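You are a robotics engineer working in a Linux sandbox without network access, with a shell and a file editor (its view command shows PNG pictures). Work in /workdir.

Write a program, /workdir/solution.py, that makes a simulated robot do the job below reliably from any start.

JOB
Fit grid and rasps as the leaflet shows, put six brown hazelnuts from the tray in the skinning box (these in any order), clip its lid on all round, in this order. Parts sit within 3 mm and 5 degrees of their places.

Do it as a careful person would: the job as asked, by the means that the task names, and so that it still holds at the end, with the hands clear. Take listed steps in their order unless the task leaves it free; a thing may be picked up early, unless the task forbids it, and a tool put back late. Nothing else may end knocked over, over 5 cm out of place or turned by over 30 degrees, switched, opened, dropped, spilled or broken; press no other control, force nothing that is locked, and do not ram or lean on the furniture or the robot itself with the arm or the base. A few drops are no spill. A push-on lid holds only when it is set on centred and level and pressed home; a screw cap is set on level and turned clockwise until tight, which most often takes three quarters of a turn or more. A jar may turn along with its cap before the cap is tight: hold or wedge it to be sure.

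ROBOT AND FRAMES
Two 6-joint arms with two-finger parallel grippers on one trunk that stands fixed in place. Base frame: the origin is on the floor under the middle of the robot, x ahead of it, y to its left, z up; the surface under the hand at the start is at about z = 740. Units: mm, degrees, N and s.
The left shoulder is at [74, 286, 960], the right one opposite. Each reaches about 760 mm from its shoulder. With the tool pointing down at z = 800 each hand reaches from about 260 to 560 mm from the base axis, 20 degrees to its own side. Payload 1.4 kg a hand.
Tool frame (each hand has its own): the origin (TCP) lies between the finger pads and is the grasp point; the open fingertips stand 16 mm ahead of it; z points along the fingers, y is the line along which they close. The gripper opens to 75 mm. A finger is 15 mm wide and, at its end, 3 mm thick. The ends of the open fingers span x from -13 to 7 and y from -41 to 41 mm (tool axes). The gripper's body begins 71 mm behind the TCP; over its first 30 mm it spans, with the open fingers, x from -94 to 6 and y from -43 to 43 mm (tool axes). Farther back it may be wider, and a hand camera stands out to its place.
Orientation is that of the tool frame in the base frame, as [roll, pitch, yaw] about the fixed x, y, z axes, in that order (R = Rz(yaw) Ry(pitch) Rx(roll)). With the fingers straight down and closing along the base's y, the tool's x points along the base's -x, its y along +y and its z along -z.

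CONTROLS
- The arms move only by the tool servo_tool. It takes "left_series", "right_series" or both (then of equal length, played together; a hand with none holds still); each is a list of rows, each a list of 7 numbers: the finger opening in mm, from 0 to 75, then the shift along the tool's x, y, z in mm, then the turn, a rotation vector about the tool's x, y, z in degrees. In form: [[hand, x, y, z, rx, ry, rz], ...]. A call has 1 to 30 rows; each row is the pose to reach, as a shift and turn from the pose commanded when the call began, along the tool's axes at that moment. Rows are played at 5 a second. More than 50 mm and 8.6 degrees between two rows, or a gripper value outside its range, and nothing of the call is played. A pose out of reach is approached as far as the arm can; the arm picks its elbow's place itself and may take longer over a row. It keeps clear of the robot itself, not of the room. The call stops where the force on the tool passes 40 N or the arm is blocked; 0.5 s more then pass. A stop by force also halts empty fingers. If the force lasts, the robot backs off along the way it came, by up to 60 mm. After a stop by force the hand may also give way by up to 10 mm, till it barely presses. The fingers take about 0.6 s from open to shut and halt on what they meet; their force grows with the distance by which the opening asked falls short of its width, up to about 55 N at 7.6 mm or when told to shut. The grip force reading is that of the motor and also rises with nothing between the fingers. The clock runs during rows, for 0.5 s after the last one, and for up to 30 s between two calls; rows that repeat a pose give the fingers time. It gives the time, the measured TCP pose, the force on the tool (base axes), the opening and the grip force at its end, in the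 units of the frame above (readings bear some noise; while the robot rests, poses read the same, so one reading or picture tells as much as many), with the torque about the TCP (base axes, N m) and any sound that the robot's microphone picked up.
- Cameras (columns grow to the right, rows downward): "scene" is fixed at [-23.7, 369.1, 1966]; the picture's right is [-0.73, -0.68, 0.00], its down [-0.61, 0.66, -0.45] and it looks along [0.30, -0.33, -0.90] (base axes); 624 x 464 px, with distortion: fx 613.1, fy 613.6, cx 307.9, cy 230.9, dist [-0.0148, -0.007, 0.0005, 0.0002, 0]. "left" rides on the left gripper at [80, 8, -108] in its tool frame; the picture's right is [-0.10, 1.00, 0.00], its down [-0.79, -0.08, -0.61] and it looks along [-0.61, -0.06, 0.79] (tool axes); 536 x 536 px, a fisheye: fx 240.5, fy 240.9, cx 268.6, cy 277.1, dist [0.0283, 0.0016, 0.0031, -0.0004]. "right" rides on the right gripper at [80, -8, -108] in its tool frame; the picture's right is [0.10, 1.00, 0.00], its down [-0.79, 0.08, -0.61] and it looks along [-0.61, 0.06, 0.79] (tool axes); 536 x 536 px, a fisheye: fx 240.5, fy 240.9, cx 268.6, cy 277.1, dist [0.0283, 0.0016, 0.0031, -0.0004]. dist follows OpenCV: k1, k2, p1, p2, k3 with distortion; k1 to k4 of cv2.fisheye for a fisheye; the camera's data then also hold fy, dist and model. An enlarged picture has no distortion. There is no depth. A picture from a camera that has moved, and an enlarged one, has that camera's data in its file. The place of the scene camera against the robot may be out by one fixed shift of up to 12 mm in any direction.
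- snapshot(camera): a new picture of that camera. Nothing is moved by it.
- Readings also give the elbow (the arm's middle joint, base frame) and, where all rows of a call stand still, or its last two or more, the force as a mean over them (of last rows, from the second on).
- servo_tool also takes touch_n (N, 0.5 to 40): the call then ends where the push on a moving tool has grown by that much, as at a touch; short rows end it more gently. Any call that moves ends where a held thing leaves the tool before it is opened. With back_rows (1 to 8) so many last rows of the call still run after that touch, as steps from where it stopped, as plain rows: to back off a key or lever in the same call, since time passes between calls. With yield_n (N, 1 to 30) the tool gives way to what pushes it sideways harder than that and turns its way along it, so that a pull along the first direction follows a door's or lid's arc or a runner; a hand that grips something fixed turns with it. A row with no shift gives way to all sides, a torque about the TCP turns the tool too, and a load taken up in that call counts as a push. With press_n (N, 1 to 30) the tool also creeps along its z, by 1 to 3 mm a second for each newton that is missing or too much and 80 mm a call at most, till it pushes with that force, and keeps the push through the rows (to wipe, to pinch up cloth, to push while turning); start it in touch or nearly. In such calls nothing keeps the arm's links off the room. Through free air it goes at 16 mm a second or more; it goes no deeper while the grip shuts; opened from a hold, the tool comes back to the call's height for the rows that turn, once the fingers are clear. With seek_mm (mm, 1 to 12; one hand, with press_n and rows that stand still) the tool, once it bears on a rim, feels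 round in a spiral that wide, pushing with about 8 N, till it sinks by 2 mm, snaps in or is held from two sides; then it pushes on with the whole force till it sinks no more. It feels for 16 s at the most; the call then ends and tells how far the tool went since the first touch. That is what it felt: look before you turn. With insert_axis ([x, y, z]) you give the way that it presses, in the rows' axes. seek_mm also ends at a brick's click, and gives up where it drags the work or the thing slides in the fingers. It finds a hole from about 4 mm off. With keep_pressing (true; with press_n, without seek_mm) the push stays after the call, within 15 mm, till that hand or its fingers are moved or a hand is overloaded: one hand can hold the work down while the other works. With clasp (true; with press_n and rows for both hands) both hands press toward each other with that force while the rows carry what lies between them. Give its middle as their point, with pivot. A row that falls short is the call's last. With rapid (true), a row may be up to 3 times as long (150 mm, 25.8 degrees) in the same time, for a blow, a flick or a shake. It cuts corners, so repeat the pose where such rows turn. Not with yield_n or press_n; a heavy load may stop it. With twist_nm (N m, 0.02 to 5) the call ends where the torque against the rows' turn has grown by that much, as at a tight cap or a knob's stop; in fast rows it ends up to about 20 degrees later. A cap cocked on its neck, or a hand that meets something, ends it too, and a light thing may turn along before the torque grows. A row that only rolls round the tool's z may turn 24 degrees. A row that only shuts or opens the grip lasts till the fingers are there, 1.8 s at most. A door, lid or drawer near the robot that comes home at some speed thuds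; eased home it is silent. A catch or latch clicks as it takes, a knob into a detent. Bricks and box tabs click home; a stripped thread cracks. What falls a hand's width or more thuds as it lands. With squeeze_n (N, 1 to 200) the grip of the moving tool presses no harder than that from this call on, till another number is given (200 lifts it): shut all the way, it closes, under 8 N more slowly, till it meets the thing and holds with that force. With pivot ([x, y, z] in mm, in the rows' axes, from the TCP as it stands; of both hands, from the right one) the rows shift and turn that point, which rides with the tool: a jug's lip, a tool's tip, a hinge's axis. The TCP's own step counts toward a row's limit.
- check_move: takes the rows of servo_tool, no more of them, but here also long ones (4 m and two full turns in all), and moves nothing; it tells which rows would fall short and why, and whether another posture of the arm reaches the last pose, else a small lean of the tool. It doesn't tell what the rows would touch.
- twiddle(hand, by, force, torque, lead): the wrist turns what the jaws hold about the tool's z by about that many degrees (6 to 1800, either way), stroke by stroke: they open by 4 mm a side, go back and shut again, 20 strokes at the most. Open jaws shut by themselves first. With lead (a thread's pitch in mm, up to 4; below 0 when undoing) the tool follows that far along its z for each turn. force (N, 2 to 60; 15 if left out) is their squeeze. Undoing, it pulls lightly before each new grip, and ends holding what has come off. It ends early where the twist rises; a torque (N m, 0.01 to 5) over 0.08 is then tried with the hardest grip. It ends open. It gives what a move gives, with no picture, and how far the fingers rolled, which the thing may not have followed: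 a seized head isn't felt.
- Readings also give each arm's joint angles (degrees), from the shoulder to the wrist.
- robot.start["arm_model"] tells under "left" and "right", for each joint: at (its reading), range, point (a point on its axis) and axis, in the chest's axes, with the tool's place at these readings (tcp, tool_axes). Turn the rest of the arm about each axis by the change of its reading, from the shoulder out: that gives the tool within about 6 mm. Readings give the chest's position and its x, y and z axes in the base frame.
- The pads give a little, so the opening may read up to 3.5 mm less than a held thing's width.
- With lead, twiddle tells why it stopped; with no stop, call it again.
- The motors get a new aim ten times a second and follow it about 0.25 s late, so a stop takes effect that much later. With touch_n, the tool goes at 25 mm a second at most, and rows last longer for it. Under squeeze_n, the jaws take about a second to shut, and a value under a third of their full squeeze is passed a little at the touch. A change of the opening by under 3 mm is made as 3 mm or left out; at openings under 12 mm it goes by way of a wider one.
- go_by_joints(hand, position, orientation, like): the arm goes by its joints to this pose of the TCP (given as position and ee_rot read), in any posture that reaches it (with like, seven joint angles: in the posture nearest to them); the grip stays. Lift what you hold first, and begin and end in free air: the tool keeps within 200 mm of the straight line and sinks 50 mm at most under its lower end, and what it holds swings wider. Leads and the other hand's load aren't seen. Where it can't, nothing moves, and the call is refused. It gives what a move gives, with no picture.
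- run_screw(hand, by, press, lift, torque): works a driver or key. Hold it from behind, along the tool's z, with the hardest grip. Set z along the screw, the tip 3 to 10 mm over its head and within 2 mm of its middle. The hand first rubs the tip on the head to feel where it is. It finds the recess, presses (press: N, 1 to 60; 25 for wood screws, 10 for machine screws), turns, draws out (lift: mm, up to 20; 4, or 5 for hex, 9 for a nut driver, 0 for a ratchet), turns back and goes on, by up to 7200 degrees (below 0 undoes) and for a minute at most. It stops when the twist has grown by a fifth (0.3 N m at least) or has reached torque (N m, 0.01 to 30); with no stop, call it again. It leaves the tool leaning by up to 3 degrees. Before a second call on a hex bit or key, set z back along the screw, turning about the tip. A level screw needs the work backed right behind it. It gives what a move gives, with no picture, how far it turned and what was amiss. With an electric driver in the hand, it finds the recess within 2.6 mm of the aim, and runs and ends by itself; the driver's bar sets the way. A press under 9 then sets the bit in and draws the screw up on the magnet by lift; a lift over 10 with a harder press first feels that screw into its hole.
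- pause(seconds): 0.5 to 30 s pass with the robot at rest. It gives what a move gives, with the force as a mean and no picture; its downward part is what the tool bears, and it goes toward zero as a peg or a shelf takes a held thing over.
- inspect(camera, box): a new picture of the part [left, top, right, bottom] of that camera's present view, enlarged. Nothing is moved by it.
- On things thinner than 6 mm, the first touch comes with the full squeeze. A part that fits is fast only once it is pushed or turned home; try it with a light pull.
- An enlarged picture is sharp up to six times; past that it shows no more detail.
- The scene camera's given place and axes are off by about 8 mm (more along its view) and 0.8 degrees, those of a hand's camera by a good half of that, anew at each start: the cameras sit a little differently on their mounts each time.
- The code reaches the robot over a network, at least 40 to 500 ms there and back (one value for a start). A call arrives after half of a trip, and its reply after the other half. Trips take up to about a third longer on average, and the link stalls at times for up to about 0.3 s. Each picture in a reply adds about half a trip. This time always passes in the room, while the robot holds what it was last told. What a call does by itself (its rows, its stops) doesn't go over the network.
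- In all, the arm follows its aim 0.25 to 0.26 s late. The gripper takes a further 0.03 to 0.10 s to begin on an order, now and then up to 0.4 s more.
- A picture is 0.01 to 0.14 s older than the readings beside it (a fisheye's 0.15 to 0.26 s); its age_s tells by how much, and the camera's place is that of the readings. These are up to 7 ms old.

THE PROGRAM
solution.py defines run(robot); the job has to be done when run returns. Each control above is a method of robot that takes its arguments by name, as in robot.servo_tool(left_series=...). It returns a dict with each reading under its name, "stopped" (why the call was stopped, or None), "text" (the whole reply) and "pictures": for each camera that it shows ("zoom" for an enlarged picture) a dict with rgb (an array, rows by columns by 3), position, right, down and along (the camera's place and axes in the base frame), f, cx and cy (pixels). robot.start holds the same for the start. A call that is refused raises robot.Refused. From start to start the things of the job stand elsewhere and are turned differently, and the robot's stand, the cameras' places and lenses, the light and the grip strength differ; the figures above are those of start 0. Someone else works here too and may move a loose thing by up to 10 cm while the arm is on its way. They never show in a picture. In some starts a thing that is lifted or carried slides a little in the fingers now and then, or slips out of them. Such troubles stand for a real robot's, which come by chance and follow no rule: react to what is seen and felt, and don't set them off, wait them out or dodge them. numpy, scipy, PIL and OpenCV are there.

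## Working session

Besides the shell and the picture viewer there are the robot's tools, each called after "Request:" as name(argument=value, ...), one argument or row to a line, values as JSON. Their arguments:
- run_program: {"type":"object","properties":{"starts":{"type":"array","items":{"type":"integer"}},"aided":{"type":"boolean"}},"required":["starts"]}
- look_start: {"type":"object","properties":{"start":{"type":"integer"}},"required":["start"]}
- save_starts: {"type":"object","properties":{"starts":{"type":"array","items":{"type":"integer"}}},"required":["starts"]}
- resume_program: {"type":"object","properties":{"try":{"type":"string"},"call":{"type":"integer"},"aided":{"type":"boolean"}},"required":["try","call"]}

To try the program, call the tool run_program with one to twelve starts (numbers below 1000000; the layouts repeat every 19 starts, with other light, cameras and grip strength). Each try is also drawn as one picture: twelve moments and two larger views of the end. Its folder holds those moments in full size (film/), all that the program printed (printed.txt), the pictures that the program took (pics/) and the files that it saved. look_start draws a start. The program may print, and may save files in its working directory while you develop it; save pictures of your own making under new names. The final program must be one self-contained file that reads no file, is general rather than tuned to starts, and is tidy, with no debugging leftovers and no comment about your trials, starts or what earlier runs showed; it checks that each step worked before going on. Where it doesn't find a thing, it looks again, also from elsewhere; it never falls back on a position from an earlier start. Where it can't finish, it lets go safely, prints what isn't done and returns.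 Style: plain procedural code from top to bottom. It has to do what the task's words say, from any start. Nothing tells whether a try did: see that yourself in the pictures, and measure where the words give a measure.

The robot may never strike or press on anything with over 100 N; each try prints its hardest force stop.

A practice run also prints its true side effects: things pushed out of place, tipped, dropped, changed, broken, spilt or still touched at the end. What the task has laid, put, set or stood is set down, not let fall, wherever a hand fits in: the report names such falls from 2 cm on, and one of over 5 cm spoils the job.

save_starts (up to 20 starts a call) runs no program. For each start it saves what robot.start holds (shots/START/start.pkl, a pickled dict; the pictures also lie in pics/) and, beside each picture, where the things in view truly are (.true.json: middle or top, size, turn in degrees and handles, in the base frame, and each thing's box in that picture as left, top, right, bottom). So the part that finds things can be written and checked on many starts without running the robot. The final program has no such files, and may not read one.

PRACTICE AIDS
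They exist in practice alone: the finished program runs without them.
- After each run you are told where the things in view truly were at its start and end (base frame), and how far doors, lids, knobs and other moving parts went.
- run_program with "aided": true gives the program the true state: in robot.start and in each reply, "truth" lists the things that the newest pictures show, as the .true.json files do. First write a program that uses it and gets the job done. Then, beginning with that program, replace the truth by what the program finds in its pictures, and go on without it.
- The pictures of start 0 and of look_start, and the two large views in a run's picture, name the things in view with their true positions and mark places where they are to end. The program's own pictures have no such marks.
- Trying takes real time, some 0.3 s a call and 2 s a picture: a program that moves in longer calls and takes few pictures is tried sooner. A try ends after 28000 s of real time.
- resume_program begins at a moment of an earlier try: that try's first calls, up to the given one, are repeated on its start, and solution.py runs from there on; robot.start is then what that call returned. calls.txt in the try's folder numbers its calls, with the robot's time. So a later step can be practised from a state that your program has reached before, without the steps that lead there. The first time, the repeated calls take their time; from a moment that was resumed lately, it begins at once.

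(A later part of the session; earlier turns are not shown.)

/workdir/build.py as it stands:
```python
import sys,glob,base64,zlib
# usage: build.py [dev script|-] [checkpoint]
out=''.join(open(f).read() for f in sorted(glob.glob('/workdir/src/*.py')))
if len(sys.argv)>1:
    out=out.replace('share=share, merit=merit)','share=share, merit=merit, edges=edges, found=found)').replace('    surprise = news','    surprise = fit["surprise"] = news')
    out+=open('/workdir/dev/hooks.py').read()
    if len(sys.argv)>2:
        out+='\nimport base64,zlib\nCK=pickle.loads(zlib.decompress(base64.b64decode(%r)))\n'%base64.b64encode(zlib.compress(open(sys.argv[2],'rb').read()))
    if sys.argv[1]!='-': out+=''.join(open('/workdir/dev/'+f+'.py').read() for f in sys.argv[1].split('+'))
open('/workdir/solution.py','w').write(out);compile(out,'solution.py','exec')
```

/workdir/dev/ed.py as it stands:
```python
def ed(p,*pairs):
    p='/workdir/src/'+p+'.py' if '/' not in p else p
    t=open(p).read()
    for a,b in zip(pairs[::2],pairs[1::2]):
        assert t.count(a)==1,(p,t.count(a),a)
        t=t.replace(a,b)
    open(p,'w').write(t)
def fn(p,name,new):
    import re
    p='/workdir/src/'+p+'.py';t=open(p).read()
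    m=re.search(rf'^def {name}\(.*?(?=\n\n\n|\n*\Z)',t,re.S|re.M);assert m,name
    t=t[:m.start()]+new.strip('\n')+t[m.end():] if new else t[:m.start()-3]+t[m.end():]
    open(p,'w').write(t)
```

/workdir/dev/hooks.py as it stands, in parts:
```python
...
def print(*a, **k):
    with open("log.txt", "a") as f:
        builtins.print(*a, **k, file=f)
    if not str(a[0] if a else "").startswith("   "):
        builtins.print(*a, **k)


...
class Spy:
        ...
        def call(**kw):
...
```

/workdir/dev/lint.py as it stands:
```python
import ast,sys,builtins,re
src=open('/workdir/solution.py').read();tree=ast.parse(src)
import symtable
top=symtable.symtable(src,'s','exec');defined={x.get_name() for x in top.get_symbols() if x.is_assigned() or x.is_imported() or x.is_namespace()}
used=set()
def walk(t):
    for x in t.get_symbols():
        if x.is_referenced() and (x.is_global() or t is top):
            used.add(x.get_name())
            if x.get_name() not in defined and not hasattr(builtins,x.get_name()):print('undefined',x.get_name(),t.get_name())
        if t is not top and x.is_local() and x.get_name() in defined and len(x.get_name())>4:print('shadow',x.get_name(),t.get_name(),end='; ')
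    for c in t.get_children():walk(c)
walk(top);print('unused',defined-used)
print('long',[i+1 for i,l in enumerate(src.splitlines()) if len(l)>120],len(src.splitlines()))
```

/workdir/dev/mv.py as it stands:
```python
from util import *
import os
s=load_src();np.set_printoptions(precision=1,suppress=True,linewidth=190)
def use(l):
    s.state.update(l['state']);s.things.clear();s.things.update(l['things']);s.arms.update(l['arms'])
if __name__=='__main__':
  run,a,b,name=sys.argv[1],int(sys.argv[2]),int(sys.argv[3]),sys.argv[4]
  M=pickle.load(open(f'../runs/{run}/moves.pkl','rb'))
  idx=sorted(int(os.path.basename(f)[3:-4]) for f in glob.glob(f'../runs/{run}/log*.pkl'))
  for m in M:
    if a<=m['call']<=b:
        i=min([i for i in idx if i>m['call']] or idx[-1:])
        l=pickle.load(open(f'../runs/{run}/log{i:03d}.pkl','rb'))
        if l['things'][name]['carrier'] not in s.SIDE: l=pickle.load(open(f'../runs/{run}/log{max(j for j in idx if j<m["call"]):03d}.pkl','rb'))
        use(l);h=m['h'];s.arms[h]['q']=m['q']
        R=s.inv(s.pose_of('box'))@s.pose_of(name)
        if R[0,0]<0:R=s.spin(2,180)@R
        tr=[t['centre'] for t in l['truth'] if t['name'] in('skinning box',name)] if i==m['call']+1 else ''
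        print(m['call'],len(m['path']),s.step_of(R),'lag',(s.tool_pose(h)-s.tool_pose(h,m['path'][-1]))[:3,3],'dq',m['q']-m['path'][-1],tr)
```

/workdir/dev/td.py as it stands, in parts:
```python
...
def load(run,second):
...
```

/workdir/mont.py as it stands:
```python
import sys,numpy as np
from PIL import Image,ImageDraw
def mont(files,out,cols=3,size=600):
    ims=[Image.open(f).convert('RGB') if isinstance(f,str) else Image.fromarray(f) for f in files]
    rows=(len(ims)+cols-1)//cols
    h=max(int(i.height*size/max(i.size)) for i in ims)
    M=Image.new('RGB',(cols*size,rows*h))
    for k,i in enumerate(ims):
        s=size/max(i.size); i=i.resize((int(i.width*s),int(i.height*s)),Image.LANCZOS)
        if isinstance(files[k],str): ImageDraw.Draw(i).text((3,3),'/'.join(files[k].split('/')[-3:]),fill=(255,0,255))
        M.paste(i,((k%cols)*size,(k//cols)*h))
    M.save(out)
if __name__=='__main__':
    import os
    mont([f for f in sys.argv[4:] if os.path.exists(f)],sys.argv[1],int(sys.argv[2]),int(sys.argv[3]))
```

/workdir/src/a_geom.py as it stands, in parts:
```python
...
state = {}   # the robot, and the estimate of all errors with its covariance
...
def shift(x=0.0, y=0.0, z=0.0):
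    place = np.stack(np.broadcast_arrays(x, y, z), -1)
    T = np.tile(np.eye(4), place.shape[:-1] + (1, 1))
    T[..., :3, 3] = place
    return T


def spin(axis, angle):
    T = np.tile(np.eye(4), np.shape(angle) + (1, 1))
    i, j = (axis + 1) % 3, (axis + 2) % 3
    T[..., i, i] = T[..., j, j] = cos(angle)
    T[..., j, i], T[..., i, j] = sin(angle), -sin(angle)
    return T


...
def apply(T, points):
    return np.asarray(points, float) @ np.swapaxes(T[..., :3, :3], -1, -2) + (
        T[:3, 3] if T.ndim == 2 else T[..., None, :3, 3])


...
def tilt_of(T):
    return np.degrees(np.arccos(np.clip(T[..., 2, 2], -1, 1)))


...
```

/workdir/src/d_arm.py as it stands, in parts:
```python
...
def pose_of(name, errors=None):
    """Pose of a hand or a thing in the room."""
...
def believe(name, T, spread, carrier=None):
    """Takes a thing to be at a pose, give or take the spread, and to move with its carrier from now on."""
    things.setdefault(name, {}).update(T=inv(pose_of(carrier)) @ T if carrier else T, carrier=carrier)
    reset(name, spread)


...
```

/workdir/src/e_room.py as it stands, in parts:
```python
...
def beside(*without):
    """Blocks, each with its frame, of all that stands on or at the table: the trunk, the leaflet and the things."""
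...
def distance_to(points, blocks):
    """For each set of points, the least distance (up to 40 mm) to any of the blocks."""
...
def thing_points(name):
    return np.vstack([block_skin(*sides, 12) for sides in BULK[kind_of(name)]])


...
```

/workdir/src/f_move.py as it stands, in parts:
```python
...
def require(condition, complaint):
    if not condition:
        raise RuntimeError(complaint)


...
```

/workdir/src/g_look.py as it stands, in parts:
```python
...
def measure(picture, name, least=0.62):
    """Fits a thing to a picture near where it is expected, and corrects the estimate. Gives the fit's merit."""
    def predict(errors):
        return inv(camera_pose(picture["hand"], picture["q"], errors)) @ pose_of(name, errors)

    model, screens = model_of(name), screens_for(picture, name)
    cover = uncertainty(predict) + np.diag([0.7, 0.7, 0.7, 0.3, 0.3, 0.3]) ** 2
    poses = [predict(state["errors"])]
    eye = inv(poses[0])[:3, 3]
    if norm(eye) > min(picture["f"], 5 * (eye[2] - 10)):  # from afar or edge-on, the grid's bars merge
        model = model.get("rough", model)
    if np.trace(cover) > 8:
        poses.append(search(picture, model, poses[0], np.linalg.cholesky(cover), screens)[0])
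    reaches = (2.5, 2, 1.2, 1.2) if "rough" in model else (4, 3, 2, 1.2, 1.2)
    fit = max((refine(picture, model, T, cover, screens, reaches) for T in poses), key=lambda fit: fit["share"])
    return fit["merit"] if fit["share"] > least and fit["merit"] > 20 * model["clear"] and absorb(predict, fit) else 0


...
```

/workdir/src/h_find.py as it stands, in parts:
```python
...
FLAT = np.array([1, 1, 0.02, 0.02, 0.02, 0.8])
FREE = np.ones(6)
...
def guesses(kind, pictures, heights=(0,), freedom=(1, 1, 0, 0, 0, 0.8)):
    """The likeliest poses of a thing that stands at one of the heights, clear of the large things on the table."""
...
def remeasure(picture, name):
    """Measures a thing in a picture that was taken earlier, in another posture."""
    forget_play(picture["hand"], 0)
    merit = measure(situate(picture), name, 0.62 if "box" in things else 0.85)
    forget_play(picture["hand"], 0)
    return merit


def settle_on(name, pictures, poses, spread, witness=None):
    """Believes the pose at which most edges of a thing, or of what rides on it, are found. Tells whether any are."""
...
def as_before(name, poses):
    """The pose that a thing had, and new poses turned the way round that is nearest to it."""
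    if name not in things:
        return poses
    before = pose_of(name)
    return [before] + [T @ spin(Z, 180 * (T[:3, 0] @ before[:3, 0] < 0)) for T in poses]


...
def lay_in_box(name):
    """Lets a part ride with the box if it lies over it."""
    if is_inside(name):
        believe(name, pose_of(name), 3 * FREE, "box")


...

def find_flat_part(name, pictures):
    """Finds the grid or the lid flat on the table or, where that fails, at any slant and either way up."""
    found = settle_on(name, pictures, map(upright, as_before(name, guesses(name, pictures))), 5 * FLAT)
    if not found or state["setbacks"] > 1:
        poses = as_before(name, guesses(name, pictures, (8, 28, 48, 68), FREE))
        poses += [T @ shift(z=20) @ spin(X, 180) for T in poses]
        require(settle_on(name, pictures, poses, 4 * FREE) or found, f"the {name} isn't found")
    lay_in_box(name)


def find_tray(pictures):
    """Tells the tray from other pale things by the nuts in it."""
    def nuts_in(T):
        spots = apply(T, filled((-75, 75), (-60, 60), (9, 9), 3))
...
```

```bash
cd /workdir; sed -n 38,52p src/b_models.py; cd dev; cat > x9.py <<'E'
from mv import *
import copy
for n in (184,214,244,274,304):
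  l=pickle.load(open(f'../runs/040_start5/log{n}.pkl','rb'))
  pic=[v for k,v in l.items() if isinstance(v,dict) and 'rgb' in v][0]
  pic['float']=pic['rgb'].astype(np.float32)
  out=[]
  for z,ax in ((None,0),(20,0),(12,0),(4,0)):
    use(copy.deepcopy({k:l[k] for k in ('state','things','arms')}))
    T=s.pose_of('grid')
    if z is not None: T=T@s.shift(z=z)@s.spin(ax,180)
    s.believe('grid',T,4*s.FREE)
    m=s.remeasure(pic,'grid'); T=s.pose_of('grid')
    out.append((z,round(m),T[:3,3].round(),round(float(s.tilt_of(T)))))
  print(n,out)
E
python3 x9.py
```

```text
def grid_model():
    bars = [block((-63, 63), (y - 1.5, y + 1.5), (10.5, 11.1)) for y in range(-49, 50, 7)]
    ties = [block((x - 2, x + 2), (-50.5, 50.5), (10.5, 11.1)) for x in (-61, -30.5, 0, 30.5, 61)]
    post = np.vstack([ring(6.6, 6.6, 6.6, 11.1, 3), ring(6.6, 6.6, 6.6, 46.8, 3), ring(5.6, 5.6, 5.6, 47.8, 3)])
    runners = [block((-60, 60), (y - 1.5, y + 1.5), (0, 8)) for y in (-46, 46)]
    model = make_model("teal", bars + ties + [post], piece=14.0)
    return dict(model, rough=make_model("teal", [block((-63, 63), (-50.5, 50.5), (8, 11)), post] + runners))


def rasp_model():
    plate = np.vstack([block((-2, 2), (-51, 51), (2.5, 56)), block((-2, 2), (-48.5, 48.5), (0,))])
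    return make_model("warm", [plate, block((2, 22), (-2, 2), (30, 56))], piece=7.0)


def rack_model():
184 [(None, 136, array([413.,  27., 763.]), 39), (20, 28, array([403.,  28., 774.]), 141), (12, 28, array([404.,  29., 773.]), 141), (4, 16, array([404.,  29., 772.]), 142)]
214 [(None, 128, array([412.,  26., 762.]), 39), (20, 34, array([400.,  29., 774.]), 140), (12, 39, array([401.,  29., 772.]), 140), (4, 26, array([407.,  26., 761.]), 137)]
244 [(None, 125, array([411.,  25., 764.]), 39), (20, 42, array([400.,  26., 778.]), 141), (12, 44, array([400.,  26., 777.]), 141), (4, 41, array([401.,  26., 776.]), 141)]
274 [(None, 114, array([411.,  26., 764.]), 39), (20, 36, array([399.,  28., 775.]), 140), (12, 37, array([400.,  28., 774.]), 140), (4, 40, array([401.,  29., 773.]), 140)]
304 [(None, 147, array([412.,  25., 763.]), 40), (20, 33, array([402.,  27., 775.]), 142), (12, 31, array([403.,  27., 774.]), 142), (4, 30, array([403.,  27., 773.]), 142)]
```

```bash
cd /workdir/dev; grep -n "^def beside" -A6 ../src/e_room.py; grep -n "^def thing_points" -A4 ../src/e_room.py; python3 - <<'E'
from ed import *
fn('h_find','find_flat_part','''def find_flat_part(name, pictures):
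    """Finds the grid or the lid flat on the table or, where that fails, at any slant and either way up."""
    found = settle_on(name, pictures, map(upright, as_before(name, guesses(name, pictures))), 5 * FLAT)
    if not found or state["setbacks"] > 1:
        poses = as_before(name, guesses(name, pictures, (8, 28, 48, 68), FREE))
        require(settle_on(name, pictures, poses, 4 * FREE) or found, f"the {name} isn't found")
    T = pose_of(name)
    if 20 < tilt_of(T) < 90 and distance_to(apply(T, thing_points(name)), beside(name)) > 6:
        T = T @ shift(z=21) @ spin(X, 180)  # leaning on nothing, it lies upside down on its handle
    if tilt_of(T) > 20:
        believe(name, T, 3 * FREE)
    lay_in_box(name)
''')
ed('g_look','5 * (eye[2] - 10)','5 * abs(eye[2] - 10)')
E
cd ..; python3 build.py u runs/038_start5/ck_075.pkl
```

```text
69:def beside(*without):
70-    """Blocks, each with its frame, of all that stands on or at the table: the trunk, the leaflet and the things."""
71-    blocks = [(np.eye(4), sides) for sides in TRUNK]
72-    if "leaflet" in state:
73-        blocks += [(state["leaflet"] @ spin(Y, 32), ((0, 200), (-600, 600), (-100, 340)))]
74-    if "nut" in things:
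75-        blocks += [part for place in state["nuts"] for part in thing_blocks("nut", shift(*place))]
95:def thing_points(name):
96-    return np.vstack([block_skin(*sides, 12) for sides in BULK[kind_of(name)]])
97-
98-
99-def carrier_of(name):
```

Request:
resume_program(
  try="038_start5",
  call=75,
  aided=true,
)

```text
start 5: the program ran to its end; ended at 1177 s after 506 calls; force stops 0; side effects: none; picture: runs/041_start5/film.png
truly, at the start (base frame, mm): skinning box middle [609.0, -21.0, 775.0], turned -94.0 degrees; grid middle [442.0, 63.0, 764.0], turned -143.0 degrees; rasp plate middle [649.0, -188.0, 768.0], turned 93.0 degrees; rasp plate middle [650.0, -285.0, 776.0], turned -86.0 degrees; brown hazelnut middle [433.0, -265.0, 749.0], turned -141.0 degrees; skinning box inside top [609.0, -21.0, 755.0], turned -94.0 degrees; brown hazelnut middle [454.0, -232.0, 749.0], turned 32.0 degrees; brown hazelnut middle [474.0, -200.0, 749.0], turned -5.0 degrees; brown hazelnut middle [515.0, -258.0, 749.0], turned 111.0 degrees; brown hazelnut middle [511.0, -201.0, 749.0], turned -114.0 degrees; brown hazelnut middle [493.0, -230.0, 749.0], turned -138.0 degrees; skinning box lid middle [525.0, 284.0, 757.0], turned -156.0 degrees; burnt hazelnut middle [432.0, -206.0, 749.0], turned -21.0 degrees; burnt hazelnut middle [475.0, -267.0, 749.0], turned -86.0 degrees; tray middle [475.0, -234.0, 748.0], turned 5.0 degrees; skinning box front clip middle [495.0, 351.0, 746.0], turned to 0.0 degrees (shut 0.0, open 90.0)
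truly, at the end (base frame, mm): skinning box middle [607.0, -18.0, 775.0], turned -93.0 degrees; grid middle [606.0, -17.0, 768.0], turned -93.0 degrees; rasp plate middle [609.0, 41.0, 772.0], turned 87.0 degrees; rasp plate middle [603.0, -77.0, 772.0], turned -93.0 degrees; brown hazelnut middle [609.0, 16.0, 762.0], turned 4.0 degrees; skinning box inside top [607.0, -18.0, 755.0], turned -93.0 degrees; brown hazelnut middle [604.0, -46.0, 762.0], turned -132.0 degrees; brown hazelnut middle [637.0, -16.0, 762.0], turned 114.0 degrees; brown hazelnut middle [573.0, 42.0, 762.0], turned -48.0 degrees; brown hazelnut middle [568.0, -73.0, 762.0], turned -150.0 degrees; brown hazelnut middle [588.0, -14.0, 762.0], turned 139.0 degrees; skinning box lid middle [607.0, -18.0, 822.0], turned 87.0 degrees; burnt hazelnut middle [475.0, -267.0, 749.0], turned -86.0 degrees; burnt hazelnut middle [432.0, -206.0, 749.0], turned -21.0 degrees; tray middle [475.0, -234.0, 748.0], turned 5.0 degrees
truly, parts that move: skinning box front clip turns from 0 (shut) to 90 (open) degrees: 0 at the start, 0 to 90 on the way, 90 at the end; skinning box back clip turns from 0 (shut) to 90 (open) degrees: 0 at the start, 0 to 90 on the way, 90 at the end; skinning box right clip turns from 0 (shut) to 90 (open) degrees: 0 at the start, 0 to 90 on the way, 90 at the end; skinning box left clip turns from 0 (shut) to 90 (open) degrees: 0 at the start, 0 to 90 on the way, 90 at the end
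Setback: the grid isn't where it was
Setback: the grid isn't where it was
Setback: no hand can get at the grid
Setback: the grid isn't where it was
```

```bash
cd /workdir; grep -n "found lid" runs/041_start5/log.txt | sed 's/.*grid/grid/' | cut -c1-50; grep -n -B3 '!!' runs/041_start5/log.txt | cut -c1-150 | tail -12; python3 build.py u runs/038_start20/ck_359.pkl
```

```text
grid [417.  25. 740.   0.   0.  93.]; first rasp [
grid [419.  23. 740.   0.   0.  92.]; first rasp [
grid [394.  21. 769.  99. 103.  43.]; first rasp [
grid [ 394.   21.  769. -101.   96.  -42.]; first 
grid [ 476.   58.  766. -130.  -38.   14.]; first 
261:   !! 138 RuntimeError("the grid isn't where it was") ['fit_part', 'fetch', 'take', 'close_on', 'look_at', 'require']
--
422-   found lid [ 536.  284.  740.    0.   -0. -156.]; box [619. -24. 740.  -0.  -0.  85.]; tray [ 484. -239.  740.   -0.    0.    5.]; rack [ 658. -
423-   >> 166 fit_part grid
424-   >> 166 slide_box
425:   !! 166 RuntimeError('no hand can get at the grid') ['fit_part', 'fetch', 'take', 'require']
--
607-   209 l grid: ok 0.87/33 s0 -0.0 0.8 0.3 -0.0 0.3 -0.5
608-   211 r grid: NO 0.41/28 s-1 0.0 0.0 0.0 -0.0 0.0 -0.0
609-   211 r grid: NO 0.89/229 s65 0.0 0.0 0.0 -0.0 0.0 -0.0
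610:   !! 211 RuntimeError("the grid isn't where it was") ['hand_over', 'close_on', 'look_at', 'require']
611:   !! 211 RuntimeError("the grid isn't where it was") ['fit_part', 'fetch', 'hand_over', 'close_on', 'look_at', 'require']
```

Request:
resume_program(
  try="038_start20",
  call=359,
  aided=true,
)

```text
start 20: the program ran to its end; ended at 1070 s after 180 calls; force stops 0; side effects: none; picture: runs/042_start20/film.png
truly, at the start (base frame, mm): skinning box middle [485.0, 71.0, 775.0], turned -88.0 degrees; grid middle [297.0, 96.0, 764.0], turned -172.0 degrees; rasp plate middle [482.0, -102.0, 776.0], turned -90.0 degrees; rasp plate middle [482.0, -162.0, 776.0], turned -90.0 degrees; brown hazelnut middle [306.0, -121.0, 749.0], turned -59.0 degrees; skinning box inside top [485.0, 71.0, 755.0], turned -88.0 degrees; brown hazelnut middle [280.0, -182.0, 749.0], turned 20.0 degrees; brown hazelnut middle [309.0, -161.0, 749.0], turned 132.0 degrees; brown hazelnut middle [337.0, -179.0, 749.0], turned 155.0 degrees; brown hazelnut middle [339.0, -141.0, 749.0], turned -96.0 degrees; brown hazelnut middle [274.0, -99.0, 749.0], turned 128.0 degrees; skinning box lid middle [389.0, 319.0, 757.0], turned 118.0 degrees; tray middle [304.0, -142.0, 748.0], turned -85.0 degrees; burnt hazelnut middle [272.0, -141.0, 749.0], turned -177.0 degrees; burnt hazelnut middle [333.0, -100.0, 749.0], turned -112.0 degrees; plate rack middle [482.0, -134.0, 759.0], turned -90.0 degrees
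truly, at the end (base frame, mm): skinning box middle [459.0, 75.0, 775.0], turned -89.0 degrees; grid middle [459.0, 75.0, 768.0], turned -88.0 degrees; rasp plate middle [459.0, 135.0, 772.0], turned 91.0 degrees; rasp plate middle [459.0, 16.0, 772.0], turned -90.0 degrees; brown hazelnut middle [502.0, 50.0, 762.0], turned -92.0 degrees; skinning box inside top [459.0, 75.0, 755.0], turned -89.0 degrees; brown hazelnut middle [464.0, 45.0, 762.0], turned -171.0 degrees; brown hazelnut middle [490.0, 103.0, 762.0], turned 88.0 degrees; brown hazelnut middle [446.0, 81.0, 762.0], turned -83.0 degrees; brown hazelnut middle [492.0, 73.0, 762.0], turned -44.0 degrees; brown hazelnut middle [455.0, 23.0, 762.0], turned -172.0 degrees; skinning box lid middle [459.0, 75.0, 822.0], turned -89.0 degrees; burnt hazelnut middle [272.0, -141.0, 749.0], turned -177.0 degrees; tray middle [304.0, -142.0, 748.0], turned -85.0 degrees; skinning box left clip middle [458.0, 167.0, 800.0], turned to 90.0 degrees (shut 0.0, open 90.0); burnt hazelnut middle [333.0, -100.0, 749.0], turned -112.0 degrees
truly, parts that move: skinning box left clip turns from 0 (shut) to 90 (open) degrees: 0 at the start, 0 to 90 on the way, 90 at the end; skinning box back clip turns from 0 (shut) to 90 (open) degrees: 0 at the start, 0 to 90 on the way, 90 at the end; skinning box right clip turns from 0 (shut) to 90 (open) degrees: 0 at the start, 0 to 90 on the way, 90 at the end; skinning box front clip turns from 0 (shut) to 90 (open) degrees: 0 at the start, 0 to 90 on the way, 90 at the end
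```

```bash
cd /workdir; python3 build.py; python3 dev/lint.py; cp solution.py /tmp/clean_v2.py; cp -r src /tmp/src_v2; grep -n "truth\|pickle\|open(" solution.py
```

```text
unused {'run'}
long [] 2107
```

Request:
run_program(
  starts=[107,108,109,110,111,112,113],
)

```text
start 107: the program ran to its end; ended at 848 s after 410 calls; force stops 0; side effects: none; picture: runs/043_start107/film.png
truly, at the start (base frame, mm): skinning box middle [572.0, -30.0, 775.0], turned 85.0 degrees; grid middle [417.0, 54.0, 764.0], turned -101.0 degrees; rasp plate middle [607.0, -163.0, 776.0], turned -100.0 degrees; rasp plate middle [640.0, -326.0, 768.0], turned -82.0 degrees; brown hazelnut middle [401.0, -205.0, 749.0], turned -66.0 degrees; brown hazelnut middle [371.0, -179.0, 749.0], turned 122.0 degrees; brown hazelnut middle [424.0, -266.0, 749.0], turned 149.0 degrees; brown hazelnut middle [430.0, -229.0, 749.0], turned -103.0 degrees; brown hazelnut middle [368.0, -262.0, 749.0], turned 14.0 degrees; brown hazelnut middle [398.0, -244.0, 749.0], turned 125.0 degrees; skinning box lid middle [476.0, 251.0, 757.0], turned 116.0 degrees; skinning box right clip middle [431.0, 344.0, 746.0], turned to 0.0 degrees (shut 0.0, open 90.0); burnt hazelnut middle [364.0, -221.0, 749.0], turned 176.0 degrees; tray middle [396.0, -225.0, 748.0], turned -92.0 degrees; burnt hazelnut middle [430.0, -187.0, 749.0], turned -119.0 degrees; skinning box back clip middle [410.0, 219.0, 746.0], turned to 0.0 degrees (shut 0.0, open 90.0)
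truly, at the end (base frame, mm): skinning box middle [573.0, -31.0, 775.0], turned 85.0 degrees; grid middle [573.0, -31.0, 768.0], turned -96.0 degrees; rasp plate middle [579.0, 28.0, 772.0], turned 85.0 degrees; rasp plate middle [569.0, -91.0, 772.0], turned -95.0 degrees; brown hazelnut middle [534.0, -80.0, 762.0], turned -82.0 degrees; skinning box inside top [573.0, -31.0, 755.0], turned 85.0 degrees; brown hazelnut middle [535.0, 3.0, 762.0], turned 53.0 degrees; brown hazelnut middle [532.0, -20.0, 762.0], turned 28.0 degrees; brown hazelnut middle [608.0, -44.0, 762.0], turned 2.0 degrees; brown hazelnut middle [528.0, -46.0, 764.0], turned -39.0 degrees; brown hazelnut middle [587.0, -31.0, 762.0], turned -140.0 degrees; skinning box lid middle [573.0, -31.0, 822.0], turned -94.0 degrees; burnt hazelnut middle [364.0, -221.0, 749.0], turned 176.0 degrees; tray middle [396.0, -225.0, 748.0], turned -92.0 degrees; burnt hazelnut middle [430.0, -187.0, 749.0], turned -119.0 degrees
truly, parts that move: skinning box right clip turns from 0 (shut) to 90 (open) degrees: 0 at the start, 0 to 90 on the way, 90 at the end; skinning box back clip turns from 0 (shut) to 90 (open) degrees: 0 at the start, 0 to 90 on the way, 90 at the end; skinning box front clip turns from 0 (shut) to 90 (open) degrees: 0 at the start, 0 to 90 on the way, 90 at the end; skinning box left clip turns from 0 (shut) to 90 (open) degrees: 0 at the start, 0 to 90 on the way, 90 at the end

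start 108: the program ran to its end; ended at 824 s after 400 calls; force stops 0; side effects: none; picture: runs/043_start108/film.png
truly, at the start (base frame, mm): skinning box middle [447.0, 30.0, 775.0], turned -89.0 degrees; grid middle [297.0, 22.0, 764.0], turned 78.0 degrees; rasp plate middle [484.0, -167.0, 776.0], turned -100.0 degrees; rasp plate middle [473.0, -226.0, 776.0], turned -100.0 degrees; brown hazelnut middle [333.0, -191.0, 749.0], turned 40.0 degrees; skinning box inside top [447.0, 30.0, 755.0], turned -89.0 degrees; brown hazelnut middle [251.0, -200.0, 749.0], turned -68.0 degrees; brown hazelnut middle [273.0, -228.0, 749.0], turned 43.0 degrees; brown hazelnut middle [255.0, -257.0, 749.0], turned 67.0 degrees; brown hazelnut middle [312.0, -224.0, 749.0], turned -147.0 degrees; brown hazelnut middle [293.0, -257.0, 749.0], turned 176.0 degrees; skinning box lid middle [419.0, 275.0, 757.0], turned 53.0 degrees; burnt hazelnut middle [334.0, -251.0, 749.0], turned 160.0 degrees; tray middle [291.0, -223.0, 748.0], turned -173.0 degrees; burnt hazelnut middle [291.0, -191.0, 749.0], turned 95.0 degrees; skinning box left clip middle [358.0, 192.0, 746.0], turned to 0.0 degrees (shut 0.0, open 90.0)
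truly, at the end (base frame, mm): skinning box middle [437.0, 34.0, 775.0], turned -91.0 degrees; grid middle [438.0, 35.0, 768.0], turned 89.0 degrees; rasp plate middle [436.0, -26.0, 772.0], turned -91.0 degrees; rasp plate middle [439.0, 94.0, 772.0], turned 90.0 degrees; brown hazelnut middle [438.0, 77.0, 762.0], turned 88.0 degrees; skinning box inside top [437.0, 34.0, 755.0], turned -91.0 degrees; brown hazelnut middle [465.0, 37.0, 762.0], turned 120.0 degrees; brown hazelnut middle [443.0, 12.0, 762.0], turned 108.0 degrees; brown hazelnut middle [395.0, 12.0, 762.0], turned 130.0 degrees; brown hazelnut middle [424.0, 37.0, 762.0], turned 87.0 degrees; brown hazelnut middle [451.0, 50.0, 762.0], turned -131.0 degrees; skinning box lid middle [437.0, 34.0, 822.0], turned -91.0 degrees; burnt hazelnut middle [334.0, -251.0, 749.0], turned 160.0 degrees; tray middle [291.0, -223.0, 748.0], turned -173.0 degrees; burnt hazelnut middle [291.0, -191.0, 749.0], turned 95.0 degrees; plate rack middle [478.0, -199.0, 759.0], turned -100.0 degrees
truly, parts that move: skinning box left clip turns from 0 (shut) to 90 (open) degrees: 0 at the start, 0 to 90 on the way, 90 at the end; skinning box back clip turns from 0 (shut) to 90 (open) degrees: 0 at the start, 0 to 90 on the way, 90 at the end; skinning box front clip turns from 0 (shut) to 90 (open) degrees: 0 at the start, 0 to 90 on the way, 90 at the end; skinning box right clip turns from 0 (shut) to 90 (open) degrees: 0 at the start, 0 to 90 on the way, 90 at the end

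start 109: the program ran to its end; ended at 1028 s after 460 calls; force stops 0; side effects: none; picture: runs/043_start109/film.png
truly, at the start (base frame, mm): skinning box middle [487.0, 126.0, 775.0], turned -98.0 degrees; grid middle [326.0, 177.0, 764.0], turned -165.0 degrees; rasp plate middle [536.0, -44.0, 776.0], turned -89.0 degrees; rasp plate middle [526.0, -172.0, 768.0], turned 74.0 degrees; brown hazelnut middle [380.0, -125.0, 749.0], turned 151.0 degrees; skinning box inside top [487.0, 126.0, 755.0], turned -98.0 degrees; brown hazelnut middle [354.0, -64.0, 749.0], turned -63.0 degrees; brown hazelnut middle [323.0, -123.0, 749.0], turned 16.0 degrees; brown hazelnut middle [323.0, -41.0, 749.0], turned 124.0 degrees; brown hazelnut middle [384.0, -87.0, 749.0], turned -100.0 degrees; brown hazelnut middle [353.0, -104.0, 749.0], turned 127.0 degrees; skinning box lid middle [456.0, 370.0, 757.0], turned 158.0 degrees; burnt hazelnut middle [318.0, -82.0, 749.0], turned 179.0 degrees; tray middle [350.0, -85.0, 748.0], turned -90.0 degrees; burnt hazelnut middle [382.0, -45.0, 749.0], turned -116.0 degrees; skinning box back clip middle [429.0, 302.0, 746.0], turned to 0.0 degrees (shut 0.0, open 90.0)
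truly, at the end (base frame, mm): skinning box middle [457.0, 128.0, 775.0], turned -96.0 degrees; grid middle [456.0, 127.0, 768.0], turned 84.0 degrees; rasp plate middle [451.0, 69.0, 772.0], turned -96.0 degrees; rasp plate middle [463.0, 188.0, 772.0], turned 84.0 degrees; brown hazelnut middle [502.0, 135.0, 762.0], turned -110.0 degrees; skinning box inside top [457.0, 128.0, 755.0], turned -96.0 degrees; brown hazelnut middle [480.0, 101.0, 763.0], turned 99.0 degrees; brown hazelnut middle [496.0, 99.0, 762.0], turned -144.0 degrees; brown hazelnut middle [503.0, 181.0, 762.0], turned 168.0 degrees; brown hazelnut middle [505.0, 164.0, 762.0], turned 75.0 degrees; brown hazelnut middle [495.0, 81.0, 762.0], turned -67.0 degrees; skinning box lid middle [457.0, 128.0, 822.0], turned 84.0 degrees; skinning box right clip middle [467.0, 220.0, 800.0], turned to 90.0 degrees (shut 0.0, open 90.0); skinning box back clip middle [395.0, 135.0, 800.0], turned to 90.0 degrees (shut 0.0, open 90.0)
truly, parts that move: skinning box back clip turns from 0 (shut) to 90 (open) degrees: 0 at the start, 0 to 90 on the way, 90 at the end; skinning box right clip turns from 0 (shut) to 90 (open) degrees: 0 at the start, 0 to 90 on the way, 90 at the end; skinning box left clip turns from 0 (shut) to 90 (open) degrees: 0 at the start, 0 to 90 on the way, 90 at the end; skinning box front clip turns from 0 (shut) to 90 (open) degrees: 0 at the start, 0 to 90 on the way, 90 at the end
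Setback: the second rasp isn't where it was

start 110: the program ran to its end; ended at 823 s after 395 calls; force stops 0; side effects: none; picture: runs/043_start110/film.png
truly, at the start (base frame, mm): skinning box middle [550.0, 98.0, 775.0], turned -91.0 degrees; grid middle [537.0, 314.0, 764.0], turned 75.0 degrees; rasp plate middle [529.0, -39.0, 776.0], turned -80.0 degrees; rasp plate middle [555.0, -155.0, 768.0], turned -79.0 degrees; brown hazelnut middle [391.0, -81.0, 749.0], turned -94.0 degrees; skinning box inside top [550.0, 98.0, 755.0], turned -91.0 degrees; brown hazelnut middle [362.0, -101.0, 749.0], turned 134.0 degrees; brown hazelnut middle [390.0, -118.0, 749.0], turned 158.0 degrees; brown hazelnut middle [358.0, -61.0, 749.0], turned -56.0 degrees; brown hazelnut middle [324.0, -41.0, 749.0], turned 131.0 degrees; brown hazelnut middle [334.0, -123.0, 749.0], turned 23.0 degrees; skinning box lid middle [348.0, 344.0, 757.0], turned -123.0 degrees; burnt hazelnut middle [324.0, -83.0, 749.0], turned -175.0 degrees; skinning box right clip middle [291.0, 258.0, 746.0], turned to 0.0 degrees (shut 0.0, open 90.0); tray middle [357.0, -83.0, 748.0], turned -83.0 degrees; burnt hazelnut middle [384.0, -39.0, 749.0], turned -110.0 degrees
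truly, at the end (base frame, mm): skinning box middle [536.0, 120.0, 775.0], turned -90.0 degrees; grid middle [535.0, 121.0, 768.0], turned 90.0 degrees; rasp plate middle [536.0, 181.0, 772.0], turned 90.0 degrees; rasp plate middle [538.0, 60.0, 772.0], turned -90.0 degrees; brown hazelnut middle [554.0, 75.0, 762.0], turned 89.0 degrees; brown hazelnut middle [532.0, 138.0, 762.0], turned -178.0 degrees; brown hazelnut middle [572.0, 100.0, 762.0], turned 176.0 degrees; brown hazelnut middle [513.0, 115.0, 762.0], turned 148.0 degrees; brown hazelnut middle [544.0, 61.0, 762.0], turned 108.0 degrees; brown hazelnut middle [566.0, 87.0, 762.0], turned 77.0 degrees; skinning box lid middle [536.0, 120.0, 822.0], turned 90.0 degrees; skinning box right clip middle [537.0, 212.0, 800.0], turned to 90.0 degrees (shut 0.0, open 90.0); skinning box back clip middle [474.0, 120.0, 800.0], turned to 90.0 degrees (shut 0.0, open 90.0); burnt hazelnut middle [324.0, -83.0, 749.0], turned -175.0 degrees
truly, parts that move: skinning box right clip turns from 0 (shut) to 90 (open) degrees: 0 at the start, 0 to 90 on the way, 90 at the end; skinning box back clip turns from 0 (shut) to 90 (open) degrees: 0 at the start, 0 to 90 on the way, 90 at the end; skinning box front clip turns from 0 (shut) to 90 (open) degrees: 0 at the start, 0 to 90 on the way, 90 at the end; skinning box left clip turns from 0 (shut) to 90 (open) degrees: 0 at the start, 0 to 90 on the way, 90 at the end

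start 111: the program ran to its end; ended at 770 s after 385 calls; force stops 0; side effects: none; picture: runs/043_start111/film.png
truly, at the start (base frame, mm): skinning box middle [445.0, 82.0, 775.0], turned -92.0 degrees; grid middle [290.0, 73.0, 764.0], turned -109.0 degrees; rasp plate middle [465.0, -72.0, 776.0], turned -82.0 degrees; rasp plate middle [491.0, -236.0, 768.0], turned 113.0 degrees; brown hazelnut middle [273.0, -166.0, 749.0], turned 18.0 degrees; skinning box inside top [445.0, 82.0, 755.0], turned -92.0 degrees; brown hazelnut middle [330.0, -165.0, 749.0], turned 153.0 degrees; brown hazelnut middle [333.0, -128.0, 749.0], turned -98.0 degrees; brown hazelnut middle [302.0, -106.0, 749.0], turned -61.0 degrees; brown hazelnut middle [302.0, -146.0, 749.0], turned 129.0 degrees; brown hazelnut middle [270.0, -83.0, 749.0], turned 126.0 degrees; skinning box lid middle [437.0, 334.0, 757.0], turned 127.0 degrees; tray middle [299.0, -127.0, 748.0], turned -88.0 degrees; burnt hazelnut middle [266.0, -125.0, 749.0], turned -179.0 degrees; burnt hazelnut middle [329.0, -86.0, 749.0], turned -114.0 degrees; plate rack middle [469.0, -104.0, 759.0], turned -82.0 degrees
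truly, at the end (base frame, mm): skinning box middle [452.0, 80.0, 775.0], turned -94.0 degrees; grid middle [452.0, 80.0, 768.0], turned -93.0 degrees; rasp plate middle [457.0, 140.0, 772.0], turned 86.0 degrees; rasp plate middle [447.0, 20.0, 772.0], turned -94.0 degrees; brown hazelnut middle [444.0, 65.0, 763.0], turned -115.0 degrees; skinning box inside top [452.0, 80.0, 755.0], turned -94.0 degrees; brown hazelnut middle [476.0, 26.0, 763.0], turned -124.0 degrees; brown hazelnut middle [456.0, 98.0, 762.0], turned 77.0 degrees; brown hazelnut middle [455.0, 34.0, 762.0], turned -168.0 degrees; brown hazelnut middle [420.0, 79.0, 762.0], turned -81.0 degrees; brown hazelnut middle [468.0, 81.0, 762.0], turned 86.0 degrees; skinning box lid middle [452.0, 80.0, 822.0], turned -94.0 degrees; skinning box left clip middle [458.0, 172.0, 800.0], turned to 90.0 degrees (shut 0.0, open 90.0); burnt hazelnut middle [266.0, -125.0, 749.0], turned -179.0 degrees; tray middle [299.0, -127.0, 748.0], turned -88.0 degrees; skinning box front clip middle [389.0, 84.0, 800.0], turned to 90.0 degrees (shut 0.0, open 90.0)
truly, parts that move: skinning box back clip turns from 0 (shut) to 90 (open) degrees: 0 at the start, 0 to 90 on the way, 90 at the end; skinning box left clip turns from 0 (shut) to 90 (open) degrees: 0 at the start, 0 to 90 on the way, 90 at the end; skinning box right clip turns from 0 (shut) to 90 (open) degrees: 0 at the start, 0 to 90 on the way, 90 at the end; skinning box front clip turns from 0 (shut) to 90 (open) degrees: 0 at the start, 0 to 90 on the way, 90 at the end

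start 112: the program ran to its end; ended at 848 s after 475 calls; force stops 0; side effects: none; picture: runs/043_start112/film.png
truly, at the start (base frame, mm): skinning box middle [525.0, -15.0, 775.0], turned -86.0 degrees; grid middle [376.0, -75.0, 764.0], turned -177.0 degrees; rasp plate middle [583.0, -194.0, 776.0], turned -85.0 degrees; rasp plate middle [584.0, -236.0, 776.0], turned 100.0 degrees; brown hazelnut middle [430.0, -224.0, 749.0], turned -62.0 degrees; brown hazelnut middle [457.0, -284.0, 749.0], turned 152.0 degrees; brown hazelnut middle [400.0, -283.0, 749.0], turned 17.0 degrees; brown hazelnut middle [430.0, -264.0, 749.0], turned 128.0 degrees; brown hazelnut middle [399.0, -201.0, 749.0], turned 125.0 degrees; brown hazelnut middle [461.0, -247.0, 749.0], turned -99.0 degrees; skinning box lid middle [485.0, 242.0, 757.0], turned 113.0 degrees; burnt hazelnut middle [394.0, -243.0, 749.0], turned 180.0 degrees; tray middle [427.0, -245.0, 748.0], turned -89.0 degrees; burnt hazelnut middle [458.0, -204.0, 749.0], turned -115.0 degrees; skinning box back clip middle [417.0, 213.0, 746.0], turned to 0.0 degrees (shut 0.0, open 90.0); skinning box left clip middle [525.0, 147.0, 746.0], turned to 0.0 degrees (shut 0.0, open 90.0)
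truly, at the end (base frame, mm): skinning box middle [485.0, -5.0, 775.0], turned -74.0 degrees; grid middle [487.0, -6.0, 768.0], turned 106.0 degrees; rasp plate middle [502.0, -62.0, 772.0], turned -74.0 degrees; rasp plate middle [468.0, 52.0, 772.0], turned 106.0 degrees; brown hazelnut middle [469.0, 38.0, 762.0], turned -127.0 degrees; skinning box inside top [485.0, -5.0, 755.0], turned -74.0 degrees; brown hazelnut middle [505.0, 40.0, 762.0], turned 118.0 degrees; brown hazelnut middle [521.0, 11.0, 762.0], turned -67.0 degrees; brown hazelnut middle [488.0, -29.0, 762.0], turned -5.0 degrees; brown hazelnut middle [464.0, -10.0, 762.0], turned -175.0 degrees; brown hazelnut middle [519.0, -22.0, 762.0], turned 2.0 degrees; skinning box lid middle [485.0, -5.0, 822.0], turned 106.0 degrees; burnt hazelnut middle [394.0, -243.0, 749.0], turned 180.0 degrees; tray middle [427.0, -245.0, 748.0], turned -89.0 degrees; burnt hazelnut middle [458.0, -204.0, 749.0], turned -115.0 degrees
truly, parts that move: skinning box back clip turns from 0 (shut) to 90 (open) degrees: 0 at the start, 0 to 90 on the way, 90 at the end; skinning box left clip turns from 0 (shut) to 90 (open) degrees: 0 at the start, 0 to 90 on the way, 90 at the end; skinning box right clip turns from 0 (shut) to 90 (open) degrees: 0 at the start, 0 to 90 on the way, 90 at the end; skinning box front clip turns from 0 (shut) to 90 (open) degrees: 0 at the start, 0 to 90 on the way, 90 at the end
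Setback: the box isn't where it was

start 113: the program ran to its end; ended at 835 s after 407 calls; force stops 0; side effects: none; picture: runs/043_start113/film.png
truly, at the start (base frame, mm): skinning box middle [554.0, -36.0, 775.0], turned -90.0 degrees; grid middle [407.0, -19.0, 764.0], turned -111.0 degrees; rasp plate middle [571.0, -193.0, 776.0], turned -90.0 degrees; rasp plate middle [630.0, -314.0, 752.0], turned -27.0 degrees; brown hazelnut middle [370.0, -191.0, 749.0], turned 122.0 degrees; skinning box inside top [554.0, -36.0, 755.0], turned -90.0 degrees; brown hazelnut middle [398.0, -255.0, 749.0], turned 125.0 degrees; brown hazelnut middle [368.0, -273.0, 749.0], turned 14.0 degrees; brown hazelnut middle [430.0, -239.0, 749.0], turned -102.0 degrees; brown hazelnut middle [424.0, -276.0, 749.0], turned 149.0 degrees; brown hazelnut middle [400.0, -215.0, 749.0], turned -65.0 degrees; skinning box lid middle [466.0, 176.0, 757.0], turned -157.0 degrees; burnt hazelnut middle [364.0, -232.0, 749.0], turned 177.0 degrees; tray middle [396.0, -236.0, 748.0], turned -91.0 degrees; skinning box front clip middle [437.0, 244.0, 746.0], turned to 0.0 degrees (shut 0.0, open 90.0); burnt hazelnut middle [429.0, -197.0, 749.0], turned -118.0 degrees
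truly, at the end (base frame, mm): skinning box middle [546.0, -33.0, 775.0], turned -90.0 degrees; grid middle [545.0, -34.0, 768.0], turned -90.0 degrees; rasp plate middle [545.0, -93.0, 772.0], turned -90.0 degrees; rasp plate middle [546.0, 27.0, 772.0], turned 90.0 degrees; brown hazelnut middle [552.0, 26.0, 763.0], turned -37.0 degrees; skinning box inside top [546.0, -33.0, 755.0], turned -90.0 degrees; brown hazelnut middle [557.0, 4.0, 762.0], turned 31.0 degrees; brown hazelnut middle [588.0, -80.0, 762.0], turned -128.0 degrees; brown hazelnut middle [589.0, 9.0, 762.0], turned -177.0 degrees; brown hazelnut middle [530.0, -31.0, 762.0], turned 97.0 degrees; brown hazelnut middle [510.0, -20.0, 762.0], turned 42.0 degrees; skinning box lid middle [546.0, -33.0, 822.0], turned 90.0 degrees; burnt hazelnut middle [364.0, -232.0, 749.0], turned 177.0 degrees; tray middle [396.0, -236.0, 748.0], turned -91.0 degrees; burnt hazelnut middle [429.0, -197.0, 749.0], turned -118.0 degrees
truly, parts that move: skinning box front clip turns from 0 (shut) to 90 (open) degrees: 0 at the start, 0 to 90 on the way, 90 at the end; skinning box right clip turns from 0 (shut) to 90 (open) degrees: 0 at the start, 0 to 90 on the way, 90 at the end; skinning box back clip turns from 0 (shut) to 90 (open) degrees: 0 at the start, 0 to 90 on the way, 90 at the end; skinning box left clip turns from 0 (shut) to 90 (open) degrees: 0 at the start, 0 to 90 on the way, 90 at the end
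```

View /workdir/runs/043_start112/film.png

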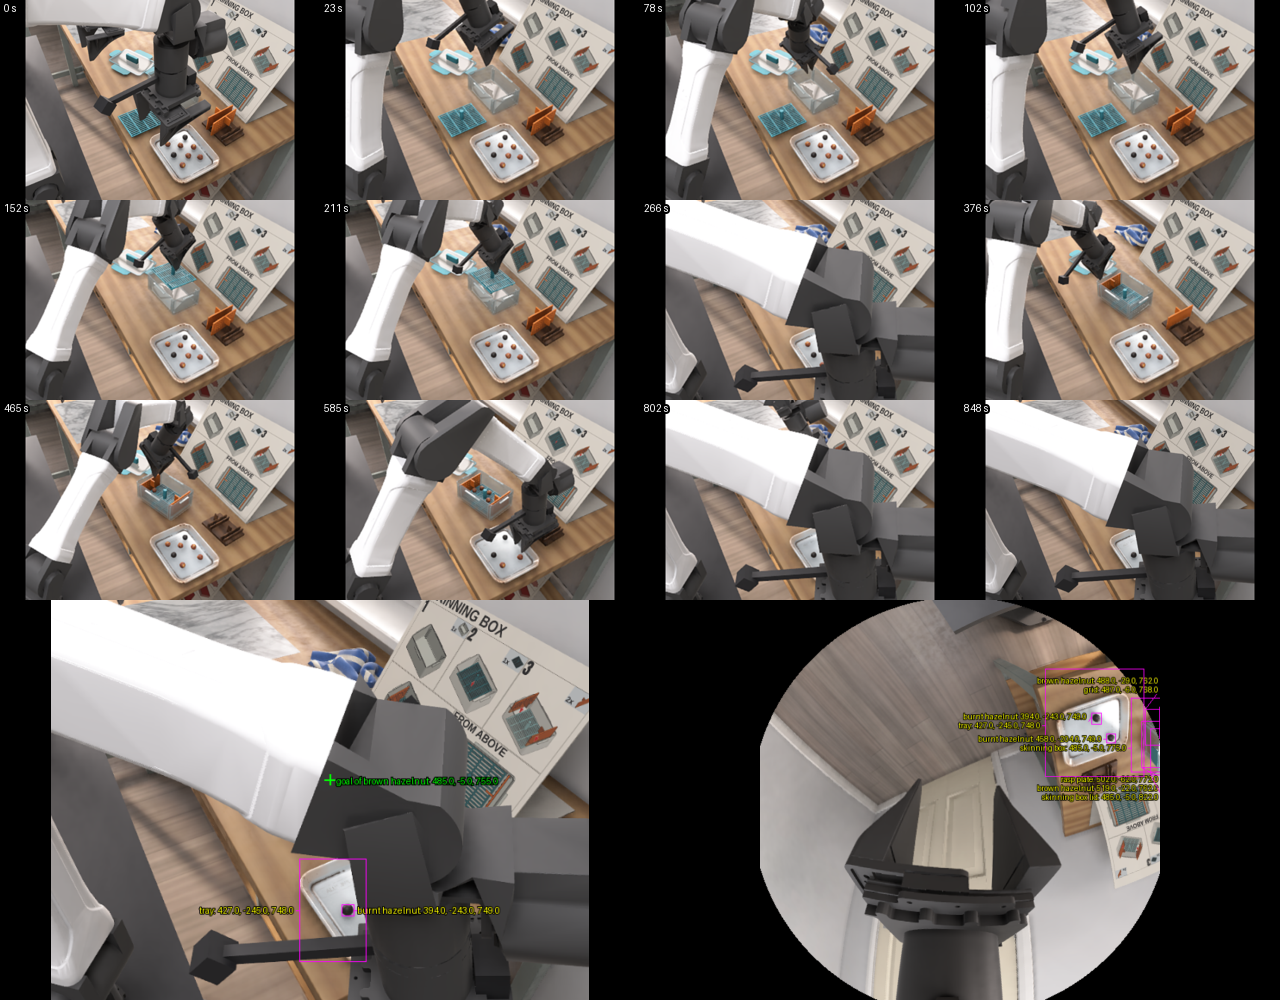

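```bash
cd /workdir; for r in 112 109; do echo == $r; awk '{printf "%s%s ", ($4=="snapshot"?"S":($4=="inspect"?"i":"")), ($4=="snapshot"?$1"@"int($2):"")}' runs/043_start$r/calls.txt | tr -s ' ' | sed 's/ i/i/g'; echo; done; ls runs/043_start112
```

```text
== 112
ii S9@9 S11@12 S13@15 S16@21 S18@23 S20@26iiiiiiiiii S45@89 S47@91 S49@94 S52@100 S54@102 S56@104 S58@121 S60@124 S62@128 S64@131iiiiiiii S81@158i S85@162i S89@165i S93@169i S96@172i S100@176i S104@180i S108@184i S111@187i S115@191i S118@193i S122@198i S125@201i S129@205i S132@207i S136@211i S139@214i S143@218i S147@222i S150@225i S153@228iii S158@233i S175@269 S177@271 S179@274 S182@280 S184@283 S186@286i S192@314 S195@321 S197@324 S199@328iiiiiiiiiiiiiiiiiiiiiiiiiiiiiiiiiii S280@455iii S298@488iii S314@523iii S331@562iii S348@599iii S364@635iiii S384@672 S386@678 S387@678i S390@681i S394@684i S397@686iiiiiiiiiiiiiiii 
== 109
ii S9@11 S11@14 S13@17 S16@24 S18@26 S20@29iiiiiiiiii S45@97 S47@100 S49@103 S52@110 S54@112 S56@115 S58@132 S60@136 S63@143 S67@156iiiiiiiiiiiiiiiiii S107@223iiiiiiiii S133@267i S137@271i S140@274i S143@277i S146@281iiiiii S184@361 S186@363 S188@367 S191@373 S193@376 S195@380i S202@410 S204@414iiiiiiiiiiiiiiiiiii S250@504iii S271@563iii S292@623iii S313@686iii S334@748iii S355@808iiiiiiiiiiiiiiiiiiiiiiiiiiii 
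calls.txt
film
film.png
pics
printed.txt
solution.py
```

```bash
cd /workdir; cat > dev/pc.py <<'E'
import sys,glob
# pc.py RUN call... -> picture files of these calls
run=sys.argv[1]
calls=[int(l.split()[0]) for l in open(f'/workdir/runs/{run}/calls.txt') if l.split()[-1] in('snapshot','inspect')]
files=sorted(glob.glob(f'/workdir/runs/{run}/pics/*.png'),key=lambda f:int(f.split('/')[-1].split('_')[0]))
files=files[len(files)-len(calls):]
m=dict(zip(calls,files))
out=[]
for a in sys.argv[2:]:
    lo,hi=(a.split('-')*2)[:2]
    out+=[m[c] for c in calls if int(lo)<=c<=int(hi)]
print(*out)
E
python3 mont.py v/a.png 4 400 $(python3 dev/pc.py 043_start112 76-89 153-172); sed -n '74,175p' runs/043_start112/calls.txt | awk '{printf "%s:%s%s ", $1,int($2),substr($4,1,2)}'
```

```text
74:151in 75:152in 76:154se 77:154in 78:155in 79:157se 80:157in 81:158sn 82:160se 83:161se 84:161in 85:162sn 86:163se 87:165se 88:165in 89:165sn 90:167se 91:169se 92:169in 93:169sn 94:171se 95:171in 96:172sn 97:174se 98:175se 99:176in 100:176sn 101:177se 102:179se 103:179in 104:180sn 105:182se 106:183se 107:183in 108:184sn 109:186se 110:186in 111:187sn 112:189se 113:190se 114:190in 115:191sn 116:193se 117:193in 118:193sn 119:196se 120:197se 121:197in 122:198sn 123:200se 124:200in 125:201sn 126:202se 127:204se 128:204in 129:205sn 130:206se 131:207in 132:207sn 133:209se 134:211se 135:211in 136:211sn 137:213se 138:214in 139:214sn 140:216se 141:218se 142:218in 143:218sn 144:220se 145:222se 146:222in 147:222sn 148:224se 149:224in 150:225sn 151:227se 152:227in 153:228sn 154:231se 155:231in 156:232in 157:232in 158:233sn 159:235se 160:238se 161:241se 162:242se 163:244se 164:246se 165:249se 166:252se 167:252in 168:254se 169:255se 170:256se 171:258se 172:262se 173:265se 174:268se 175:269sn 
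```

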